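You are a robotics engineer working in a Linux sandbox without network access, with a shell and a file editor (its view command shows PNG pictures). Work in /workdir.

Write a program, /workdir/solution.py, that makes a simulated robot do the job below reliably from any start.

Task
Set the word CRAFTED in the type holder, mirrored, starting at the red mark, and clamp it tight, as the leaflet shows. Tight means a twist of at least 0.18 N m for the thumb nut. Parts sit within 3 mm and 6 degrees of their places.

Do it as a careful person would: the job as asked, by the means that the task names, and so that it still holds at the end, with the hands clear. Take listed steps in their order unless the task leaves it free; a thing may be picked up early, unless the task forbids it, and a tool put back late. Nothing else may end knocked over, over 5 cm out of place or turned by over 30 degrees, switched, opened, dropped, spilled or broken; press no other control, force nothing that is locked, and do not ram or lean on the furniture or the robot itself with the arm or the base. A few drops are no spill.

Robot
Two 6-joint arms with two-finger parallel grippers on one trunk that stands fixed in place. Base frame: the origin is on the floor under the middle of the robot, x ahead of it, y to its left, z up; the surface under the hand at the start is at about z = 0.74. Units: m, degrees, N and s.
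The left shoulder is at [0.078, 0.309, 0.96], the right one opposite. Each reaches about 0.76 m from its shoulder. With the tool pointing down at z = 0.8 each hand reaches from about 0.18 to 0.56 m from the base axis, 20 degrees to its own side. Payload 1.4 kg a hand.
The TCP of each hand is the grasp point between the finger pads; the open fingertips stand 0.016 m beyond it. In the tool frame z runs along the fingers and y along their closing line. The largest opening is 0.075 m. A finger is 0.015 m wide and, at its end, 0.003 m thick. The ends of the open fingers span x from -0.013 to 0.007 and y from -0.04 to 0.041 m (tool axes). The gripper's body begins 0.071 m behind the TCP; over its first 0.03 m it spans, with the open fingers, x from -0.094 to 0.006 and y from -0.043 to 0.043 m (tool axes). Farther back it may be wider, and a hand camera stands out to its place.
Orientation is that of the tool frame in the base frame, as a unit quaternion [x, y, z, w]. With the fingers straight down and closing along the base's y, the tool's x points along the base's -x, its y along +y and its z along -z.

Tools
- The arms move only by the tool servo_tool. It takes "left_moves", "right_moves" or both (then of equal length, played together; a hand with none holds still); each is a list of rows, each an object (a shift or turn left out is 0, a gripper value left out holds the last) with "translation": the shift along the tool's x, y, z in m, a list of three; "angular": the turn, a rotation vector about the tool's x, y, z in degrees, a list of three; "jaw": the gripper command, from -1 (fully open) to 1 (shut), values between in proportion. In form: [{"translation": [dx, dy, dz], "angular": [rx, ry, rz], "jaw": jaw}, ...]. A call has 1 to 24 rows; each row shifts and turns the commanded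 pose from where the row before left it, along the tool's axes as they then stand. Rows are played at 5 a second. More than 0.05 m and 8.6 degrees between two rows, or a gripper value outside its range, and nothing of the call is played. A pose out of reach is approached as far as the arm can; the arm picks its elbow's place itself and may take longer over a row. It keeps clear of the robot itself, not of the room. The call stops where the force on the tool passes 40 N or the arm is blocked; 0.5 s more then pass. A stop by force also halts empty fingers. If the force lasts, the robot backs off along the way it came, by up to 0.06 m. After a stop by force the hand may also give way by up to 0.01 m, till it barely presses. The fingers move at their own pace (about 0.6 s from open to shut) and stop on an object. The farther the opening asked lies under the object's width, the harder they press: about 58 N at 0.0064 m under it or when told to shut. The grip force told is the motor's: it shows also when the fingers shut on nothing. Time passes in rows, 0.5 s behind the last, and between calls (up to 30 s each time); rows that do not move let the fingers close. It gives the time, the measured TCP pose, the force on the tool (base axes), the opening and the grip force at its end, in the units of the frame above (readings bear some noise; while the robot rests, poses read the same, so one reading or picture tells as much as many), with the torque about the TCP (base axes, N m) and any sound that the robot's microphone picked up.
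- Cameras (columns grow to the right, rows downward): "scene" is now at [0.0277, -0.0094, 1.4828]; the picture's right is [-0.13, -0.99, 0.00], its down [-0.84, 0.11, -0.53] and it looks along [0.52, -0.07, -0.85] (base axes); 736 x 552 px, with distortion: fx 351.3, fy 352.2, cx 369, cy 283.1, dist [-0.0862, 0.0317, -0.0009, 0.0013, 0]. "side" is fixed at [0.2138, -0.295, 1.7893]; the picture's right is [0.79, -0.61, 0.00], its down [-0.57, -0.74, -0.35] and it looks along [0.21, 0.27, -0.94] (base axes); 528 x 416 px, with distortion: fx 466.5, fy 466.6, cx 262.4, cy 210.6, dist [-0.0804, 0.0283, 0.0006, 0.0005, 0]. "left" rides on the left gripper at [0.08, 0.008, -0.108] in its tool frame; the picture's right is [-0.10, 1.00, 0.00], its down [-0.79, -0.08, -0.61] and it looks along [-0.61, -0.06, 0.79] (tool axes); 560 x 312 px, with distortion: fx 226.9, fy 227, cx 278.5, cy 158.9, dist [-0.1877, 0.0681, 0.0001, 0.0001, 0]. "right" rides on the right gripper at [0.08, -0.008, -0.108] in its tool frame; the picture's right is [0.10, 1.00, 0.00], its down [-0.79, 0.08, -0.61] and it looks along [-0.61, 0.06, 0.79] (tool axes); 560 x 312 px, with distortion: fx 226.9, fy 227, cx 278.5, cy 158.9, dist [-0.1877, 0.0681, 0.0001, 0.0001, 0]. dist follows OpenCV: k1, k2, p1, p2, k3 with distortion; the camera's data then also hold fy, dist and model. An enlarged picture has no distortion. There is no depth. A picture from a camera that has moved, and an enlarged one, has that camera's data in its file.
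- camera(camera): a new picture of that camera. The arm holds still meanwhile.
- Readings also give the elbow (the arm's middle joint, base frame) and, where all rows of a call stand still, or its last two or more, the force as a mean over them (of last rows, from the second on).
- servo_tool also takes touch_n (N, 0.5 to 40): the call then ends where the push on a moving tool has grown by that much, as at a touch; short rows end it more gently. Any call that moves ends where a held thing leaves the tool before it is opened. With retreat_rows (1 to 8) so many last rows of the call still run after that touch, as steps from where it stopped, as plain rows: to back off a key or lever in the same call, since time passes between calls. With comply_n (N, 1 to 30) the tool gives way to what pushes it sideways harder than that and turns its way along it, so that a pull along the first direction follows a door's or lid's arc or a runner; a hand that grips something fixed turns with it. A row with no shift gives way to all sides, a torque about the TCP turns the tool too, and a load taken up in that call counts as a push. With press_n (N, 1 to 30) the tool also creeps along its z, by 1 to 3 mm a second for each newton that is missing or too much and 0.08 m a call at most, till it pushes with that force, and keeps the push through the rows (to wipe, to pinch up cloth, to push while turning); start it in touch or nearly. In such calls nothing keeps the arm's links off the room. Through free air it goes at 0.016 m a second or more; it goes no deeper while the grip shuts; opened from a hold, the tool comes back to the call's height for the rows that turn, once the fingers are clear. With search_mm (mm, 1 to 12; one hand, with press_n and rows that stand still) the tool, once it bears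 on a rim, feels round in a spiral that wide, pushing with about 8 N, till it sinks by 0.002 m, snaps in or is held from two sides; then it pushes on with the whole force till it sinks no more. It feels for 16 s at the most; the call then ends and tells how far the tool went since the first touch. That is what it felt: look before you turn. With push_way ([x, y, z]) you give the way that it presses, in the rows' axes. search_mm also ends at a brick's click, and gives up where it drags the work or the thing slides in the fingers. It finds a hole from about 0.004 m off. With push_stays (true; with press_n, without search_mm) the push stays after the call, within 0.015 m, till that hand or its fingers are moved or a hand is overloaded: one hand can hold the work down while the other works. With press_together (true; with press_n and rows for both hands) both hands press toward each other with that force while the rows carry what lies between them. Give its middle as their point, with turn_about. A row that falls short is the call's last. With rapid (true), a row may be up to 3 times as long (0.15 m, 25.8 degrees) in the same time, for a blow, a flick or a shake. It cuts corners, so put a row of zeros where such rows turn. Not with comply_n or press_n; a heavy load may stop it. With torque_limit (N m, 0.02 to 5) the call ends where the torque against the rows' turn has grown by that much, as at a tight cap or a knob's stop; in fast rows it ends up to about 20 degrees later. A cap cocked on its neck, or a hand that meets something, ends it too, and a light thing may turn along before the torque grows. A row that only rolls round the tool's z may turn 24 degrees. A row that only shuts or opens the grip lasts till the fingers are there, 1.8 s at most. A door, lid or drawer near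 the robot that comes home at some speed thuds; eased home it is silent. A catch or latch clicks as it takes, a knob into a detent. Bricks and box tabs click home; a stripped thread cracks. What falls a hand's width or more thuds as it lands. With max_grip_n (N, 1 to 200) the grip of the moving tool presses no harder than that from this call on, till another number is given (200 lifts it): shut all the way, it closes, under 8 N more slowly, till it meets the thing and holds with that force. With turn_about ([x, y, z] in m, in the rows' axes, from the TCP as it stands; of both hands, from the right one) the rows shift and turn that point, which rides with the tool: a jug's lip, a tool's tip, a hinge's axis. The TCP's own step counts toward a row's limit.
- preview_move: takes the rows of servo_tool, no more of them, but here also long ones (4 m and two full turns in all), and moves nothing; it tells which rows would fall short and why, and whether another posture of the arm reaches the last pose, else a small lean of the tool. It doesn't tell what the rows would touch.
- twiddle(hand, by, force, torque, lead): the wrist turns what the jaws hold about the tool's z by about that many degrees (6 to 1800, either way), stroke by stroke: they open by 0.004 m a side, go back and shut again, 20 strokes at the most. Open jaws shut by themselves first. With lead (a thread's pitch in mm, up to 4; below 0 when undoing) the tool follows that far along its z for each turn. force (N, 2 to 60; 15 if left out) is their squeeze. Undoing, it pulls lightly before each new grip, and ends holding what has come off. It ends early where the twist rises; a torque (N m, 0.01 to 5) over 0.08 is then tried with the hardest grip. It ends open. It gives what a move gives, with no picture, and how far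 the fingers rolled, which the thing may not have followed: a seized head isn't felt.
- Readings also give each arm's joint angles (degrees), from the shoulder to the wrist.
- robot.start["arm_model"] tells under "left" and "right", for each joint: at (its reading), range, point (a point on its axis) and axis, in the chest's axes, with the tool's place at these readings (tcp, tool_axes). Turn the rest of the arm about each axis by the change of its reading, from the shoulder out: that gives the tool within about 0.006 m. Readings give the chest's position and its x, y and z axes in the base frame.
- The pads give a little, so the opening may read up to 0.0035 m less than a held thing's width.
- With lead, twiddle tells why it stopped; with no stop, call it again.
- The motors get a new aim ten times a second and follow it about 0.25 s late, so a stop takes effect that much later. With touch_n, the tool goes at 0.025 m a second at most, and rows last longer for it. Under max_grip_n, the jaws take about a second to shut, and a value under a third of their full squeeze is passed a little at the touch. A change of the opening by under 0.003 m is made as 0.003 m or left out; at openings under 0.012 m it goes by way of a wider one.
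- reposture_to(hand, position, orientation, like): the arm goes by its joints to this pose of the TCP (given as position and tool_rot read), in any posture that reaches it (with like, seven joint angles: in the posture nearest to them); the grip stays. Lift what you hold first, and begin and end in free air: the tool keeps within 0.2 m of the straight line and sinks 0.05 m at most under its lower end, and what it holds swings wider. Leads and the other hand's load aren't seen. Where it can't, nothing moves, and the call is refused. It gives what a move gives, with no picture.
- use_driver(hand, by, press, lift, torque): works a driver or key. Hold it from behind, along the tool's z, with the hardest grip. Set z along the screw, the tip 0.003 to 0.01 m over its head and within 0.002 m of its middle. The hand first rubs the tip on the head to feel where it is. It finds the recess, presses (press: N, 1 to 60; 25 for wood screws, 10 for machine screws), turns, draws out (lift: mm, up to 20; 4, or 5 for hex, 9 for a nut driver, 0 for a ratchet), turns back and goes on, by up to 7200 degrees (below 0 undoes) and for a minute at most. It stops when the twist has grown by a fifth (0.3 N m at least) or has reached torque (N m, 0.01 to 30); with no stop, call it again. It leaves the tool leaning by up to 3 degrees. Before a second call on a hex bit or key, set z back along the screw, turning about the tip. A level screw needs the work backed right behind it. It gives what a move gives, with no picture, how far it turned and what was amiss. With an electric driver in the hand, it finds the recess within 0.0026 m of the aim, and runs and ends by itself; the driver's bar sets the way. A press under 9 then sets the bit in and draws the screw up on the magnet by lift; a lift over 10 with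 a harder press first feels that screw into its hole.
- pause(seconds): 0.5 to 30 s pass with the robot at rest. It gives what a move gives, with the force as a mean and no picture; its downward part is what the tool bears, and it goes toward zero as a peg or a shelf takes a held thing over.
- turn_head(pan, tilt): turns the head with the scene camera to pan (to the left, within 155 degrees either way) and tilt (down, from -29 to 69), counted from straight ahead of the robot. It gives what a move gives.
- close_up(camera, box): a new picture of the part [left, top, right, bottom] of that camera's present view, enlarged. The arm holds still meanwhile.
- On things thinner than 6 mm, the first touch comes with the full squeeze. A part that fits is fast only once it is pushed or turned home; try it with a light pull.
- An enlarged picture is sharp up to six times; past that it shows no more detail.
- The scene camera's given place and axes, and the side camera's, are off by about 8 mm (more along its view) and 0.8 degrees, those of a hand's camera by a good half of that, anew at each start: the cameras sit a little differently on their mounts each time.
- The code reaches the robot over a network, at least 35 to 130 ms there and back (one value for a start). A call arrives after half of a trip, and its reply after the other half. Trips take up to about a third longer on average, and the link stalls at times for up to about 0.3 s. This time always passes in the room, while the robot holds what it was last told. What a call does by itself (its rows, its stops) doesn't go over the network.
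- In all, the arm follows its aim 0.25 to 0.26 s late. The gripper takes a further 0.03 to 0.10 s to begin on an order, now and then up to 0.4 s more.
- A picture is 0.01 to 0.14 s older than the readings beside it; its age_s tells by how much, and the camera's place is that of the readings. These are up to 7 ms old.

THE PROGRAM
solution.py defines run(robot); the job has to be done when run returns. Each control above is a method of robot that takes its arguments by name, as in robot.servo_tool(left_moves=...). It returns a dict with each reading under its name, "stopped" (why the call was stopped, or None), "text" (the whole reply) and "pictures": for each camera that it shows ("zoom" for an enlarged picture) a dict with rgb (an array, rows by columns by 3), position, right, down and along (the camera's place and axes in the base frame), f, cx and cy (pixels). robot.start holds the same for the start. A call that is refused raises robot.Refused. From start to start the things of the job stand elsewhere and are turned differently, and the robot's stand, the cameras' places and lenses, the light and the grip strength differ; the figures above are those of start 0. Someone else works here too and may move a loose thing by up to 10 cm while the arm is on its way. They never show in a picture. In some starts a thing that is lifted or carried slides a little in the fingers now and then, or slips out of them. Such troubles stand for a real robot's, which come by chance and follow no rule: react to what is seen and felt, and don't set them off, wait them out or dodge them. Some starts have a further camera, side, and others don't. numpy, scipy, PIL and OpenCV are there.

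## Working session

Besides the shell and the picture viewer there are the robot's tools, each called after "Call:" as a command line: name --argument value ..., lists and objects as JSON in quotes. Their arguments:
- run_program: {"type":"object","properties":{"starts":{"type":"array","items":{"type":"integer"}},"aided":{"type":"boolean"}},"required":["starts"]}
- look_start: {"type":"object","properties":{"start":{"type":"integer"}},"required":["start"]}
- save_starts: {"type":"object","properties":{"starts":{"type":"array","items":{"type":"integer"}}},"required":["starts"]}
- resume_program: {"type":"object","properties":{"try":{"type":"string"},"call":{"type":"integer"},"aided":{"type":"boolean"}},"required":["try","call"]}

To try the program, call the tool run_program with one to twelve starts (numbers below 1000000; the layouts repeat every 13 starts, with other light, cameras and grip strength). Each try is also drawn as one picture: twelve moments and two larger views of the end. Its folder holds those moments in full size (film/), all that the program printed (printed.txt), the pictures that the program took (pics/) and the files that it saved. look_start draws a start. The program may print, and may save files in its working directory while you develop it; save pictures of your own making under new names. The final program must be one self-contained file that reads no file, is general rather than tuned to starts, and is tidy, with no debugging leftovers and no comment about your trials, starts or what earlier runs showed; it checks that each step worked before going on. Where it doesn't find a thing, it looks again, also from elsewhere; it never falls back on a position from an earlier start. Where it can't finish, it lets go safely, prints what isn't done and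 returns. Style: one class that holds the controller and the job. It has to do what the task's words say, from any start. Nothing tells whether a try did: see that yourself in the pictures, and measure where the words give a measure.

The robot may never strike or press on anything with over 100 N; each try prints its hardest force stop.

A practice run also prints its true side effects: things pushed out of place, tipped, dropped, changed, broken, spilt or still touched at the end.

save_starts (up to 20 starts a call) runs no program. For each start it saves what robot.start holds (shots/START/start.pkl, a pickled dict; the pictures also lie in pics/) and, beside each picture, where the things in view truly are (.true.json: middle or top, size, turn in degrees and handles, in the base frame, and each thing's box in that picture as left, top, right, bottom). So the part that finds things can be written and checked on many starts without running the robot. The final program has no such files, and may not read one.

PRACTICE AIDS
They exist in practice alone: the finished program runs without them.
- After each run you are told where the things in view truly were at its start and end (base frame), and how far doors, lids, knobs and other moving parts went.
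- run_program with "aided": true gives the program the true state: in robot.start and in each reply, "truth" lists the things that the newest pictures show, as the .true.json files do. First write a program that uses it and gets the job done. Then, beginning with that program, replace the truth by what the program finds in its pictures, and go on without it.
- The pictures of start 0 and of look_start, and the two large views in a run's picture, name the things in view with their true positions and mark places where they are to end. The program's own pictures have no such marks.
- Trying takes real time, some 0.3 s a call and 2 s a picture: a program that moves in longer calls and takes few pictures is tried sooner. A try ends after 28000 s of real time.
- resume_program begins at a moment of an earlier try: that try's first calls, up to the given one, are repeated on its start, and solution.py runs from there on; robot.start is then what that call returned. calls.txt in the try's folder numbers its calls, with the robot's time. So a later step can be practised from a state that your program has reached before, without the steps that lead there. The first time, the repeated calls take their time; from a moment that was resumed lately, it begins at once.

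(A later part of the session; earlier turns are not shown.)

```bash
cd /workdir && ls -la . src runs && wc -l src/*.py && cat src/a_geom.py
```

```text
.:
total 65812
drwxr-xr-x  7 agent agent     4096 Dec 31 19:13 .
drwxr-xr-x 22 root  root      4096 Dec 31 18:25 ..
-rw-r--r--  1 agent agent    57651 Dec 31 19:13 all.py
-rw-r--r--  1 agent agent    97664 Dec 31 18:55 arm.pkl
-rw-r--r--  1 agent agent     4665 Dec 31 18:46 base0.py
-rw-r--r--  1 agent agent     3023 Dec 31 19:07 dev.py
-rw-r--r--  1 agent agent     1224 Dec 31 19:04 exp.py
-rw-r--r--  1 agent agent 67097979 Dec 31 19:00 gl.pkl
-rw-r--r--  1 agent agent     1082 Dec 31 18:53 he.pkl
-rw-r--r--  1 agent agent     1551 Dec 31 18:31 kin0.py
-rw-r--r--  1 agent agent     2119 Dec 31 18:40 m1.py
-rw-r--r--  1 agent agent     2904 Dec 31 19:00 m2.py
-rw-r--r--  1 agent agent     2025 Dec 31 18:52 m3.py
-rw-r--r--  1 agent agent     1545 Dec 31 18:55 m4.py
-rw-r--r--  1 agent agent     2828 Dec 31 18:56 m5.py
-rw-r--r--  1 agent agent     2554 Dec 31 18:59 m6.py
-rw-r--r--  1 agent agent     1228 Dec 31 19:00 m7.py
-rw-r--r--  1 agent agent      671 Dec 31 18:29 mont.py
drwxr-xr-x  2 agent agent     4096 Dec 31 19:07 pics
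-rw-r--r--  1 agent agent     1213 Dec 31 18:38 plot.py
drwxr-xr-x 19 agent agent     4096 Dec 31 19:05 runs
drwxr-xr-x 15 agent agent     4096 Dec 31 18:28 shots
-rw-r--r--  1 agent agent     5889 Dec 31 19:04 solution.py
drwxr-xr-x  2 agent agent     4096 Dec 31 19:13 src
drwxr-xr-x  3 agent agent     4096 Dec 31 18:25 start0
-rw-r--r--  1 agent agent     2471 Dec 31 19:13 t_survey.py
-rw-r--r--  1 agent agent      595 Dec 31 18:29 tru.py
-rw-r--r--  1 agent agent      247 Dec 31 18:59 v1.py
-rw-r--r--  1 agent agent      551 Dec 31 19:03 v2.py
-rw-r--r--  1 agent agent      670 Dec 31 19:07 v3.py
-rw-r--r--  1 agent agent     1279 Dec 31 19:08 v4.py
-rw-r--r--  1 agent agent      801 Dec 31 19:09 v5.py
-rw-r--r--  1 agent agent      684 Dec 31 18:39 vw.py

runs:
total 76
drwxr-xr-x 19 agent agent 4096 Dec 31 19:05 .
drwxr-xr-x  7 agent agent 4096 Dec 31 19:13 ..
drwxr-xr-x  4 agent agent 4096 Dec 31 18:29 002_start2
drwxr-xr-x  4 agent agent 4096 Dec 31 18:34 003_start2
drwxr-xr-x  4 agent agent 4096 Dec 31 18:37 004_start2
drwxr-xr-x  4 agent agent 4096 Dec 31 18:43 005_start2
drwxr-xr-x  4 agent agent 4096 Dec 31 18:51 006_start0
drwxr-xr-x  4 agent agent 4096 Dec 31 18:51 006_start1
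drwxr-xr-x  4 agent agent 4096 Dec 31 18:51 006_start7
drwxr-xr-x  4 agent agent 4096 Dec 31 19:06 007_start0
drwxr-xr-x  4 agent agent 4096 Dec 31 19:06 007_start10
drwxr-xr-x  4 agent agent 4096 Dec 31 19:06 007_start11
drwxr-xr-x  4 agent agent 4096 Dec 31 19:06 007_start12
drwxr-xr-x  4 agent agent 4096 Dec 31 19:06 007_start3
drwxr-xr-x  4 agent agent 4096 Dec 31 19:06 007_start5
drwxr-xr-x  4 agent agent 4096 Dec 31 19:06 007_start6
drwxr-xr-x  4 agent agent 4096 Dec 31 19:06 007_start7
drwxr-xr-x  4 agent agent 4096 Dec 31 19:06 007_start8
drwxr-xr-x  4 agent agent 4096 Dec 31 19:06 007_start9

src:
total 76
drwxr-xr-x 2 agent agent  4096 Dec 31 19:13 .
drwxr-xr-x 7 agent agent  4096 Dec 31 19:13 ..
-rw-r--r-- 1 agent agent 12707 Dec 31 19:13 a_geom.py
-rw-r--r-- 1 agent agent  5323 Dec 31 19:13 b_parts.py
-rw-r--r-- 1 agent agent  8070 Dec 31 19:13 c_find.py
-rw-r--r-- 1 agent agent  7638 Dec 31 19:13 d_arm.py
-rw-r--r-- 1 agent agent 12940 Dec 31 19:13 e_job.py
-rw-r--r-- 1 agent agent 10973 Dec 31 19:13 f_survey.py
  295 src/a_geom.py
  104 src/b_parts.py
  163 src/c_find.py
  146 src/d_arm.py
  252 src/e_job.py
  179 src/f_survey.py
 1139 total
from functools import cache, lru_cache
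from types import SimpleNamespace as Record

import cv2
import numpy as np
from numpy.lib.stride_tricks import sliding_window_view
from scipy.linalg import block_diag
from scipy.ndimage import gaussian_filter1d
from scipy.spatial import ConvexHull
from scipy.spatial.transform import Rotation

MM = 0.001
UP = np.array([0.0, 0.0, 1.0])


# ---------------------------------------------------------------- poses

def pose(p=(0, 0, 0), R=None):
    T = np.eye(4)
    T[:3, 3] = p
    if R is not None:
        T[:3, :3] = R
    return T


def turn(axis, degrees):
    axis = np.eye(3)["xyz".index(axis)] if isinstance(axis, str) else unit(axis)
    return Rotation.from_rotvec(axis * np.radians(degrees)).as_matrix()


def flat(p, yaw):
    return pose(p, turn("z", yaw))


def inv(T):
    return pose(-T[:3, :3].T @ T[:3, 3], T[:3, :3].T)


def apply(T, points):
    return np.asarray(points, float) @ T[:3, :3].T + T[:3, 3]


def shifted(T, by):
    return pose(by) @ T


def unit(v):
    v = np.asarray(v, float)
    return v / np.maximum(np.linalg.norm(v, axis=-1, keepdims=True), 1e-12)


def wrap(degrees, period=360.0):
    return (degrees + period / 2) % period - period / 2


def heading(v):
    return float(np.degrees(np.arctan2(v[1], v[0])))


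def yaw_of(T):
    return heading(T[:3, 0])


def lean_of(T):
    return float(np.degrees(np.arccos(np.clip(T[2, 2], -1, 1))))


def rotvec(R):
    return Rotation.from_matrix(R).as_rotvec()


def gap(A, B):
    """Shift (m) and turn (rad), in the base axes, that lead from pose A to pose B."""
    return np.r_[B[:3, 3] - A[:3, 3], rotvec(B[:3, :3] @ A[:3, :3].T)]


def nudged(T, twist):
    return pose(T[:3, 3] + twist[:3], Rotation.from_rotvec(twist[3:]).as_matrix() @ T[:3, :3])


def apart(A, B):
    """Distance in the table's plane between two poses or points."""
    a, b = (np.asarray(v)[:2, 3] if np.ndim(v) == 2 else np.asarray(v)[:2] for v in (A, B))
    return float(np.linalg.norm(a - b))


# ---------------------------------------------------------------- shapes

def slab(x0, x1, y0, y1, z):
    return [(x, y, z) for x in (x0, x1) for y in (y0, y1)]


def box(x0, x1, y0, y1, z0, z1):
    return slab(x0, x1, y0, y1, z0) + slab(x0, x1, y0, y1, z1)


def ring(x, y, z, r, n=24):
    return [(x + r * np.cos(a), y + r * np.sin(a), z) for a in np.arange(n) * 2 * np.pi / n]


def loop(points):
    return [(p, q) for p, q in zip(points, list(points[1:]) + [points[0]])]


def planes_of(corners):
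    return np.unique(ConvexHull(np.array(corners, float)).equations.round(6), axis=0) * [1, 1, 1, MM]


def shape(solids, marks=(), step=1.0, tones=None, creases=True, veils=()):
    """A rigid thing made of convex solids (corner lists, mm), with points sampled on its edges.

    Marks are further lines on its surface, veils are solids that only hide what lies behind them.
    Solids of one tone show no edge where they are flush.
    """
    lines = []
    for corners in solids:
        hull = ConvexHull(np.array(corners, float))
        for i, others in enumerate(hull.neighbors):
            for k, j in enumerate(others):
                if i < j and hull.equations[i, :3] @ hull.equations[j, :3] < 0.9999:
                    lines.append((*hull.points[np.delete(hull.simplices[i], k)], False))
    lines += [(np.array(p, float), np.array(q, float), True) for p, q in marks]
    points, tangents, marked = [], [], []
    for p, q, mark in lines:
        n = int(round(np.linalg.norm(q - p) / step + 0.2 * mark))
        points += [p + (q - p) * (i + 0.5) / n for i in range(n)]
        tangents += [unit(q - p)] * n
        marked += [mark] * n
    hulls = [planes_of(corners) for corners in [*solids, *veils]]
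    corners = np.concatenate([np.array(c, float) for c in [*solids, *veils]]) * MM
    return Record(hulls=hulls, tones=tones or [0] * len(hulls), corners=corners, creases=creases,
                  points=np.array(points) * MM, tangents=np.array(tangents), marked=np.array(marked))


def cast(form, T, origin, rays, margin=0.0):
    """Distance, surface normal and tone where each ray first meets the shape."""
    origin, rays = apply(inv(T), origin), rays @ T[:3, :3]
    depth, normal, tone = np.full(len(rays), np.inf), np.zeros((len(rays), 3)), np.full(len(rays), -1)
    for planes, colour in zip(form.hulls, form.tones):
        slope = rays @ planes[:, :3].T
        slope[np.abs(slope) < 1e-9] = 1e-9
        t = -(planes[:, :3] @ origin + planes[:, 3] - margin) / slope
        entries = np.where(slope < 0, t, -np.inf)
        enter, leave = entries.max(1), np.where(slope > 0, t, np.inf).min(1)
        hit = (enter < leave) & (enter > 0) & (enter < depth)
        depth[hit], normal[hit], tone[hit] = enter[hit], planes[entries.argmax(1)[hit], :3], colour
    return depth, normal, tone


# ---------------------------------------------------------------- pictures

def camera_pose(picture):
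    axes = np.column_stack([picture[k] for k in ("right", "down", "along")])
    return pose(picture["position"], Rotation.from_matrix(axes).as_matrix())


def view_of(picture, T):
    """An enlarged picture (no distortion) taken from camera pose T."""
    rgb = np.asarray(picture["rgb"], np.float32)
    soft = cv2.GaussianBlur(np.sqrt(rgb + 6), (0, 0), 0.9)
    gx, gy = (cv2.Sobel(soft, cv2.CV_32F, *order, scale=0.125) for order in ((1, 0), (0, 1)))
    grain = float(np.median(np.sqrt((gx ** 2).sum(2))))
    return Record(rgb=rgb, soft=soft, gx=gx, gy=gy, grain=grain, T=T, f=float(picture["f"]),
                  centre=np.array([picture["cx"], picture["cy"]], float), size=np.array(rgb.shape[1::-1]))


def project(view, points):
    local = apply(inv(view.T), points)
    return view.centre + view.f * local[..., :2] / np.maximum(local[..., 2:], 0.01)


def rays_of(view, pixels):
    xy = (np.asarray(pixels, float) - view.centre) / view.f
    return unit(np.concatenate([xy, np.ones_like(xy[..., :1])], -1)) @ view.T[:3, :3].T


def on_plane(view, pixels, z):
    rays = rays_of(view, pixels)
    return view.T[:3, 3] + rays * (z - view.T[2, 3]) / rays[..., 2:]


def inside(view, pixels, border=2):
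    return np.all((pixels > border) & (pixels < view.size - 1 - border), -1)


def sample(image, pixels):
    grid = np.asarray(pixels, np.float32)
    flat_grid = grid.reshape(len(grid), -1, 2)
    values = cv2.remap(image, flat_grid[..., 0], flat_grid[..., 1], cv2.INTER_LINEAR, borderMode=cv2.BORDER_REPLICATE)
    return values.reshape(grid.shape[:-1] + image.shape[2:])


def edge_pixels(view, T, points, tangents):
    """Pixels of a shape's edge points, and the edges' normals in the picture."""
    world = apply(T, points)
    pixels = project(view, world)
    along = unit(project(view, world + 1e-4 * tangents @ T[:3, :3].T) - pixels)
    return world, pixels, along[:, ::-1] * [-1, 1]


def visible_edges(view, form, T, covers=()):
    """Indices of the edge points that show in the view; covers are (shape, pose) pairs that may hide them."""
    world, pixels, normals = edge_pixels(view, T, form.points, form.tangents)
    keep = np.flatnonzero(inside(view, pixels, 4) & (apply(inv(view.T), world)[:, 2] > 0.03))
    eye = view.T[:3, 3]
    pixels, normals, distance = pixels[keep], normals[keep], np.linalg.norm(world[keep] - eye, axis=1)
    straight = rays_of(view, pixels)
    shows = cast(form, T, eye, straight, -0.03 * MM)[0] > distance - 0.3 * MM
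    for other, place in covers:
        shows &= cast(other, place, eye, straight, 0.6 * MM)[0] > distance - 2 * MM
    (d1, n1, t1), (d2, n2, t2) = (cast(form, T, eye, rays_of(view, pixels + s * normals)) for s in (-0.6, 0.6))
    step = np.abs(np.minimum(d1, 9) - np.minimum(d2, 9)) > 1.5 * MM + 6 * distance / view.f
    differs = (t1 != t2) | form.creases & (((n1 * n2).sum(1) < 0.87) & (t1 >= 0) | step)
    return keep[shows & (differs | form.marked[keep])]


def edge_strength(view, pixels, normals):
    """From 0 to 1: how clearly the picture has an edge of that direction at each pixel."""
    gx, gy = sample(view.gx, pixels), sample(view.gy, pixels)
    nx, ny = (normals[:, k].reshape((-1,) + (1,) * (gx.ndim - 1)) for k in (0, 1))
    across, along = ((gx * nx + gy * ny) ** 2).sum(-1), ((gy * nx - gx * ny) ** 2).sum(-1)
    return across / (across + 6 * along + (3.5 * view.grain + 0.04) ** 2) * inside(view, pixels, 1)


def best_shift(view, form, T, covers, reach):
    """Slide the shape's edges over the picture by up to reach (m); gives the score and the moved pose."""
    chosen = visible_edges(view, form, T, covers)
    if len(chosen) < 12:
        return 0.0, T
    chosen = chosen[::len(chosen) // 250 + 1]
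    world, pixels, normals = edge_pixels(view, T, form.points[chosen], form.tangents[chosen])
    scale = np.median(apply(inv(view.T), world)[:, 2]) / view.f
    radius = reach / scale
    offsets = np.linspace(-radius, radius, 2 * min(int(radius / 1.5) + 1, 40) + 1)
    grid = np.stack(np.meshgrid(offsets, offsets), -1)
    score = edge_strength(view, pixels[:, None, None] + grid, normals).mean(0)
    score = cv2.GaussianBlur(score.astype(np.float32), (0, 0), 0.8) * (1 - 0.08 * (grid ** 2).sum(-1) / radius ** 2)
    best = np.unravel_index(score.argmax(), score.shape)
    return float(score[best]), shifted(T, view.T[:3, :2] @ grid[best] * scale)


def edge_offsets(view, pixels, normals, reach):
    """For each edge point, how far along its normal the picture's edge lies, and how clear it is."""
    steps = np.arange(-reach - 1, reach + 1.1, 0.5)
    along = normals[:, ::-1] * [1, -1]
    line = pixels[:, None] + normals[:, None] * steps[:, None]
    profile = sum(sample(view.soft, line + k * along[:, None]) for k in (-2, 0, 2)) / 3
    slope = np.linalg.norm(gaussian_filter1d(profile, 0.8, axis=1, order=1, mode="nearest"), axis=2) * 2
    clear = slope ** 2 / (slope ** 2 + (2.5 * view.grain + 0.03) ** 2)
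    peak = (slope[:, 1:-1] >= slope[:, :-2]) & (slope[:, 1:-1] > slope[:, 2:])
    merit = peak * (clear * slope ** 0.3)[:, 1:-1] * np.exp(-0.5 * (steps[1:-1] / (0.6 * reach)) ** 2)
    rows, best = np.arange(len(pixels)), merit.argmax(1) + 1
    before, at, after = (slope[rows, best + k] for k in (-1, 0, 1))
    fine = np.clip(0.5 * (before - after) / np.minimum(before - 2 * at + after, -1e-9), -1, 1)
    return steps[best] + 0.5 * fine, clear[rows, best] * (merit.max(1) > 0)


def refine(sights, T, prior, spread, covers=(), reaches=(8, 6, 4, 3, 2, 2)):
    """Fit a rigid group to the edges in pictures; each sight is a view and its (shape, pose in the group) parts.

    prior is the expected pose and spread its uncertainty: a 6 x 6 covariance of gap(prior, T).
    """
    stiffness = np.linalg.inv(spread)
    support, count, information = 0.0, 0, stiffness
    for round_, reach in enumerate(reaches):
        if round_ % 3 == 0:
            chosen = [(view, form, place, visible_edges(view, form, T @ place, list(covers) + [
                (other, T @ at) for other, at in parts if at is not place])) for view, parts in sights for form, place in parts]
        rows, offsets, weights = [], [], []
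        for view, form, place, index in chosen:
            if len(index):
                world, pixels, normals = edge_pixels(view, T @ place, form.points[index], form.tangents[index])
                offset, clear = edge_offsets(view, pixels, normals, reach)
                depth = apply(inv(view.T), world)[:, 2:]
                pull = np.c_[normals * view.f, -((pixels - view.centre) * normals).sum(1)] / depth @ view.T[:3, :3].T
                rows.append(np.c_[pull, np.cross(world - T[:3, 3], pull)])
                offsets.append(offset)
                weights.append(clear)
        if not rows:
            break
        J, offset, clear = np.concatenate(rows), np.concatenate(offsets), np.concatenate(weights)
        twist, back = np.zeros(6), gap(T, prior)
        for scale in (1.0, 0.6, 0.4, 0.3, 0.3):
            weight = clear / (1 + ((offset - J @ twist) / (scale * reach)) ** 2) ** 2
            weight *= min(1.0, 150 / len(offset)) / (0.35 * reach) ** 2
            information = J.T @ (J * weight[:, None]) + stiffness
            twist = np.linalg.solve(information, J.T @ (weight * offset) + stiffness @ back)
        T = nudged(T, twist)
        support, count = float((clear * np.exp(-0.5 * ((offset - J @ twist) / 0.8) ** 2)).mean()), len(offset)
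    return Record(T=T, support=support, count=count, spread=np.linalg.inv(information))


def spread_of(shift, degrees):
    """Covariance of a pose from its uncertainty in place (m) and in turn, each one number or one for each base axis."""
    return np.diag(np.r_[np.broadcast_to(shift, 3), np.radians(np.broadcast_to(degrees, 3))] ** 2)
```

```bash
cd /workdir && cat src/b_parts.py src/c_find.py
```

```text
# ---------------------------------------------------------------- the parts (mm)

TABLE = 0.74
BOARD = 0.006
WORD = "CRAFTED"
SPACER = "spacer"
ROW = [*WORD, SPACER]
WIDTHS = {"C": 14.7, "R": 15.1, "A": 16.7, "F": 12.1, "T": 14.3, "E": 12.6, "D": 15.8, "P": 13.4, "G": 16.1,
          SPACER: 12.0, "brass": 14.5}
SLOT_END, SLOT_FLOOR, HOLDER_TOP, STUD_AT, STUD_TOP = 58.1, 8.0, 20.0, 97.3, 34.0
PLATE_THICKNESS, NUT_HEIGHT = 4.0, 11.0


def bend(x, y, rx, ry, start, end, n=9):
    """Points on a slightly squared ellipse."""
    angles = np.radians(np.linspace(start, end, n))
    c, s = np.cos(angles), np.sin(angles)
    r = (np.abs(c) ** 2.25 + np.abs(s) ** 2.25) ** (-1 / 2.25)
    return list(zip(x + rx * r * c, y + ry * r * s))


def glyph_outlines():
    """The raised faces as they look from above: mirrored. Outlines run anticlockwise, holes clockwise."""
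    return {
        "C": [bend(-0.1, 0, 6.2, 6.4, -155, 151, 24) + bend(-0.3, 0, 3.5, 4.3, 146, -150, 18)],
        "G": [bend(0, 0, 7, 6.4, -145, 154, 24) + bend(-0.1, 0, 4.1, 4.3, 150, -135, 18)
              + [(-4.1, -1.8), (-0.6, -1.8), (-0.6, 0.3), (-6.8, 0.3), (-6.8, -3.7)]],
        "R": [[(6.35, -6.3), (6.35, 6.3)] + bend(-1, 2.6, 4.7, 3.7, 90, 248) + [(-6.3, -6.3), (-3, -6.3), (0.3, -1.45), (3.45, -1.45), (3.45, -6.3)],
              [(3.45, 4.15), (3.45, 0.6)] + bend(-0.3, 2.4, 2.4, 1.78, 270, 90, 7)],
        "P": [[(5.5, -6.3), (5.5, 6.3)] + bend(-0.6, 2.22, 4.9, 4.08, 90, 270) + [(2.65, -1.85), (2.65, -6.3)],
              [(2.65, 4.2), (2.65, 0.2)] + bend(-0.1, 2.2, 2.6, 2, 270, 90, 7)],
        "D": [[(6.7, -6.3), (6.7, 6.3)] + bend(0.9, 0, 7.6, 6.3, 90, 270, 13),
              [(3.85, 4.2), (3.85, -4.2)] + bend(0.9, 0, 4.6, 4.2, 270, 90, 11)],
        "A": [[(7.1, -6.3), (1.7, 6.3), (-1.7, 6.3), (-7.1, -6.3), (-4.2, -6.3), (-2.95, -3.1), (2.95, -3.1), (4.2, -6.3)],
              [(2.2, -1.1), (-2.2, -1.1), (0, 4.3)]],
        "F": [[(4.9, -6.3), (4.9, 6.3), (-4.9, 6.3), (-4.9, 4.2), (2.05, 4.2), (2.05, 0.4), (-4.7, 0.4), (-4.7, -1.7), (2.05, -1.7), (2.05, -6.3)]],
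        "E": [[(5.15, -6.3), (5.15, 6.3), (-4.8, 6.3), (-4.8, 4.2), (2.45, 4.2), (2.45, 1.15), (-4.3, 1.15), (-4.3, -0.95), (2.45, -0.95),
               (2.45, -4.2), (-5.15, -4.2), (-5.15, -6.3)]],
        "T": [[(1.45, -6.3), (1.45, 4.2), (5.9, 4.2), (5.9, 6.3), (-5.9, 6.3), (-5.9, 4.2), (-1.45, 4.2), (-1.45, -6.3)]],
    }


GLYPHS = glyph_outlines()


def height_of(name):
    return 25.0 if name == SPACER else 30.0


@cache
def piece_shape(name):
    """A letter or the spacer: x along the row, y away from the reader, z up from its foot."""
    x, top = WIDTHS[name] / 2, 25.0 if name == SPACER else 27.0
    foot = slab(1 - x, x - 1, -9, 9, 0) + box(-x, x, -10, 10, 1, 12)
    body = box(-x, x, -8, 8, 12, top - 0.8) + slab(0.8 - x, x - 0.8, -7.2, 7.2, top)
    outlines = GLYPHS.get(name, [])
    marks = [line for outline in outlines for line in loop([(u, v, 30) for u, v in outline])]
    veils = [] if name == SPACER else [box(1.4 - x, x - 1.4, -6.2, 6.2, top, 29.6)]
    return shape([foot, body], marks, 0.7, veils=veils)


@cache
def holder_shape():
    """x runs along the slot towards the red mark."""
    solids = [box(-114.7, 114.7, -30, 30, 0, SLOT_FLOOR)]
    for s in (-1, 1):
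        section = ((10.3, SLOT_FLOOR), (10.3, HOLDER_TOP - 1), (11.3, HOLDER_TOP), (30, HOLDER_TOP), (30, SLOT_FLOOR))
        solids += [box(s * SLOT_END, s * 114.7, -30, 30, SLOT_FLOOR, HOLDER_TOP),
                   [(x, s * y, z) for x in (-SLOT_END, SLOT_END) for y, z in section]]
    studs = [ring(x, 0, HOLDER_TOP, 3, 16) + ring(x, 0, STUD_TOP - 0.6, 3, 16) + ring(x, 0, STUD_TOP, 2.4, 16) for x in (-STUD_AT, STUD_AT)]
    return shape(solids + studs + [box(44, 62, -32, -20.6, 0, 21)], step=1.5, tones=[0] * 5 + [1, 1, 2])


@cache
def plate_shape():
    solids = [box(-58.9, 58.9, s * 8.85, s * 19, 0.15, 3.85) for s in (-1, 1)]
    outline = [(58.9, -19), (58.9, 19)] + bend(106.7, 13.5, 5.5, 5.5, 0, 90, 5) + bend(106.7, -13.5, 5.5, 5.5, -90, 0, 5)
    solids += [[(s * x, y, z) for x, y in outline for z in (0.15, 3.85)] for s in (-1, 1)]
    return shape(solids, loop(ring(STUD_AT, 0, 3.9, 3.4, 20)) + loop(ring(-STUD_AT, 0, 3.9, 3.4, 20)), 1.5)


@cache
def nut_shape():
    rings = [ring(0, 0, z, r, 48) for z, r in ((0, 12.5), (0.5, 13), (NUT_HEIGHT - 0.5, 13), (NUT_HEIGHT, 12.5))]
    return shape([sum(rings, [])], loop(ring(0, 0, NUT_HEIGHT, 3.2, 20)))


@lru_cache(64)
def finger_shape(opening):
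    """Both fingers in the tool frame; only their outline near the tips is used for fitting."""
    solids = []
    for s in (-1, 1):
        def section(x, z, inner, outer):
            return [(x, s * (opening / 2 + y), z) for y in (inner, outer)]
        tip = section(4.8, 15, 0.1, 3.1) + section(0, 16.5, 0.1, 3.1) + section(-9.8, 11.65, 0.1, 3.1)
        middle = section(-28.6, -13.7, 0.35, 7.5) + section(6.5, -13.7, 0.35, 7.5)
        root = section(6.5, -30, 4.3, 14.5) + section(-50, -30, 4.3, 14.5)
        solids += [tip + middle, middle + root, root + section(6.5, -71, 5, 25) + section(-90, -71, 5, 25)]
    form = shape(solids, step=0.7, creases=False)
    near = form.points[:, 2] > -29 * MM
    form.points, form.tangents, form.marked = form.points[near], form.tangents[near], form.marked[near]
    return form


# ---------------------------------------------------------------- finding things in the head's pictures

PATCH = 0.5 * MM
FACE_ANGLES = np.arange(0, 360, 6)
STANCES = {"upright": np.eye(3), "side": turn("y", 90), "front": turn("y", 98) @ turn("z", 90), "head": turn("y", 180)}


def thing(name, form, T, stance="upright", doubt=None):
    """Something in the room; doubt is the covariance of its pose."""
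    doubt = spread_of([0.0015, 0.0015, 0.0007], [0.2, 0.2, 2.5]) if doubt is None else doubt
    return Record(name=name, form=form, T=T, stance=stance, doubt=doubt)


def block(name, outline, height, slant=(0, 0)):
    """An obstacle over an outline on the table (m); its top may be shifted by slant."""
    corners = [(*(p + np.multiply(k, slant)), TABLE + k * height) for p in outline for k in (0, 1)]
    corners = np.array(corners) / MM
    return thing(name, Record(hulls=[planes_of(corners)], tones=[0], corners=corners * MM), pose())


def middle_of(item):
    corners = item.form.corners
    return apply(item.T, (corners.min(0) + corners.max(0)) / 2)


def resting(form, stance, place, yaw, ground):
    """The pose of a shape that rests on the ground with its middle over place."""
    R = turn("z", yaw) @ stance
    middle = R @ (form.corners.min(0) + form.corners.max(0)) / 2
    return pose([place[0] - middle[0], place[1] - middle[1], ground - (form.corners @ R[2]).min()], R)


def materials(view, cloth):
    """Masks of what the picture shows, told by each pixel's colour beside that of the table's cloth."""
    level = np.log(cv2.GaussianBlur(view.rgb, (0, 0), 0.7) + 4) - np.log(cloth + 4)
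    warm, cold = level[..., 0] - level[..., 1], level[..., 2] - level[..., 1]
    red = (warm > 0.65) & (cold > -0.35)
    return Record(green=(warm < 0.09) & (np.abs(cold) < 0.09), red=red, brass=(cold < -0.42) & ~red,
                  wood=(warm > 0.2) & (cold < -0.04) & (cold > -0.42) & ~red,
                  grey=(warm + cold > 0.15) & (cold > 0.03) & ~red, light=level[..., 1])


def morph(mask, operation, size):
    return cv2.morphologyEx(mask.astype(np.uint8), operation, cv2.getStructuringElement(cv2.MORPH_ELLIPSE, (size, size))) > 0


def blobs(mask, least=1):
    """The pixel lists of a mask's connected parts, the largest first."""
    count, labels, stats, _ = cv2.connectedComponentsWithStats(mask.astype(np.uint8))
    order = sorted(range(1, count), key=lambda k: -stats[k, 4])
    return [np.argwhere(labels == k)[:, ::-1].astype(float) for k in order if stats[k, 4] >= least]


def filled(view, pixels, margin=0):
    """The mask of the convex hull of some pixels, widened by margin."""
    mask = np.zeros(view.rgb.shape[:2], np.uint8)
    cv2.fillConvexPoly(mask, cv2.convexHull(np.round(np.clip(pixels, -9000, 9000)).astype(np.int32)), 1)
    return morph(mask, cv2.MORPH_DILATE, 2 * margin + 1)


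def silhouette(view, item, margin=0):
    return filled(view, project(view, apply(item.T, item.form.corners)), margin)


def oblong(view, pixels, z):
    """Middle, direction of the long side, length and corners of the rectangle around pixels at height z."""
    rectangle = cv2.minAreaRect((on_plane(view, pixels, z)[:, :2] / MM).astype(np.float32))
    middle, (a, b), angle = rectangle
    return Record(middle=np.array(middle) * MM, yaw=angle + 90 * (b > a), length=max(a, b) * MM, width=min(a, b) * MM,
                  corners=cv2.boxPoints(rectangle).astype(float) * MM)


def fit(view, form, T, spread, covers=(), reach=0.0, reaches=(5, 4, 3, 2, 2)):
    """Fit one shape to one picture, after a search within reach (m) if one is given."""
    start = best_shift(view, form, T, covers, reach)[1] if reach else T
    return refine([(view, [(form, pose())])], start, T, spread, covers, reaches)


def slopes(image):
    return np.stack([cv2.Sobel(image, cv2.CV_32F, *order, scale=0.125) for order in ((1, 0), (0, 1))])


@cache
def face_patterns():
    """The brightness slopes of each letter's face at each angle, as rows of unit length."""
    rows = []
    for outlines in GLYPHS.values():
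        for angle in FACE_ANGLES:
            mask = np.zeros((160, 160), np.uint8)
            corners = [np.array(outline) * MM @ turn("z", angle)[:2, :2].T * 4 / PATCH + 79.5 for outline in outlines]
            cv2.fillPoly(mask, [np.round(16 * c).astype(np.int32) for c in corners], 255, shift=4)
            face = cv2.resize(mask, (40, 40), interpolation=cv2.INTER_AREA).astype(np.float32)
            rows.append(unit(slopes(cv2.GaussianBlur(face, (0, 0), 0.8)).ravel()))
    return np.array(rows, np.float32)


def read_faces(view, place, z, reach):
    """Each letter's best match to a face at height z within reach of a place: its score, middle and yaw."""
    n = int(reach / PATCH)
    steps = (np.arange(-n - 20, n + 20) + 0.5) * PATCH
    x, y = np.meshgrid(place[0] + steps, place[1] + steps)
    soft = sample(view.soft, project(view, np.stack([x, y, np.full_like(x, z)], -1)))
    slope = slopes(soft[..., 1] - 0.3 * soft[..., 2])
    slope /= np.sqrt((slope ** 2).sum(0) + 0.25 ** 2)
    windows = sliding_window_view(slope, (2, 40, 40)).reshape((2 * n + 1) ** 2, -1)
    scores = (face_patterns() @ windows.T).reshape(len(GLYPHS), len(FACE_ANGLES), 2 * n + 1, 2 * n + 1) / 20
    matches = {}
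    for name, score in zip(GLYPHS, scores):
        angle, row, column = np.unravel_index(score.argmax(), score.shape)
        matches[name] = Record(name=name, score=float(score.max()), yaw=FACE_ANGLES[angle],
                               place=np.array(place[:2]) + (np.array([column, row]) - n) * PATCH)
    return matches


def locate(view, form, T, spread, covers, reach, axis=UP):
    """The best fit of a shape near pose T; where the first try is poor, it is tried turned about an axis, nearer and farther."""
    size = np.ptp(form.corners, axis=0).max()
    swing, depth = min(np.degrees(0.006 / size), 10), unit(T[:3, 3] - view.T[:3, 3]) * reach / 3
    best = None
    for angle, nearer in ((0, 0), (1, 0), (-1, 0), (0, 1), (0, -1), (2, 0), (-2, 0), (1, 1), (-1, 1), (1, -1), (-1, -1)):
        start = nudged(T, np.r_[depth * nearer, np.radians(swing * angle) * np.asarray(axis)])
        start = best_shift(view, form, start, covers, reach)[1]
        found = refine([(view, [(form, pose())])], start, T, spread, covers, (9, 8, 6, 5, 4, 3, 2, 2))
        if best is None or found.support > best.support:
            best = found
        if best.support > 0.66:
            break
    return best


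def cloth_colour(view):
    """The colour of the table's cloth: the median of the greenest pixels."""
    rgb = cv2.GaussianBlur(view.rgb, (0, 0), 2)[::3, ::3].reshape(-1, 3)
    green = np.log((rgb[:, 1] + 4) ** 2 / (rgb[:, 0] + 4) ** 1.5 / (rgb[:, 2] + 4) ** 0.5)
    tint = np.log(rgb[:, 2] + 4) - np.log(rgb[:, 1] + 4)
    chosen = green > np.quantile(green, 0.85) - 0.04
    return np.median(rgb[chosen & (np.abs(tint - np.median(tint[chosen])) < 0.1)], 0)


def sight_of(view, closer):
    """A wide view sorted into materials, with the part of the table that is yet to be explained; closer takes a close view of a point."""
    seen = materials(view, cloth_colour(view))
    table = morph(filled(view, blobs(morph(seen.green, cv2.MORPH_OPEN, 5))[0]), cv2.MORPH_ERODE, 9)
    return Record(view=view, materials=seen, table=table, free=table.copy(), closer=closer, close_views=[])


def close_view(sight, point):
    """A close view that shows the point well inside; a new one is only taken if none does."""
    for view in sight.close_views:
        if inside(view, project(view, point), 0.035 * view.f / np.linalg.norm(point - view.T[:3, 3])):
            return view
    sight.close_views.append(sight.closer(point))
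    return sight.close_views[-1]


def differences(before, view):
    """Where a view differs from an earlier one of the same camera pose."""
    if before is None:
        return np.ones(view.rgb.shape[:2], bool)
    change = cv2.GaussianBlur(np.log(view.rgb + 12) - np.log(before.rgb + 12), (0, 0), 1.0)
    return np.abs(change - np.median(change, (0, 1))).max(2) > 0.11
```

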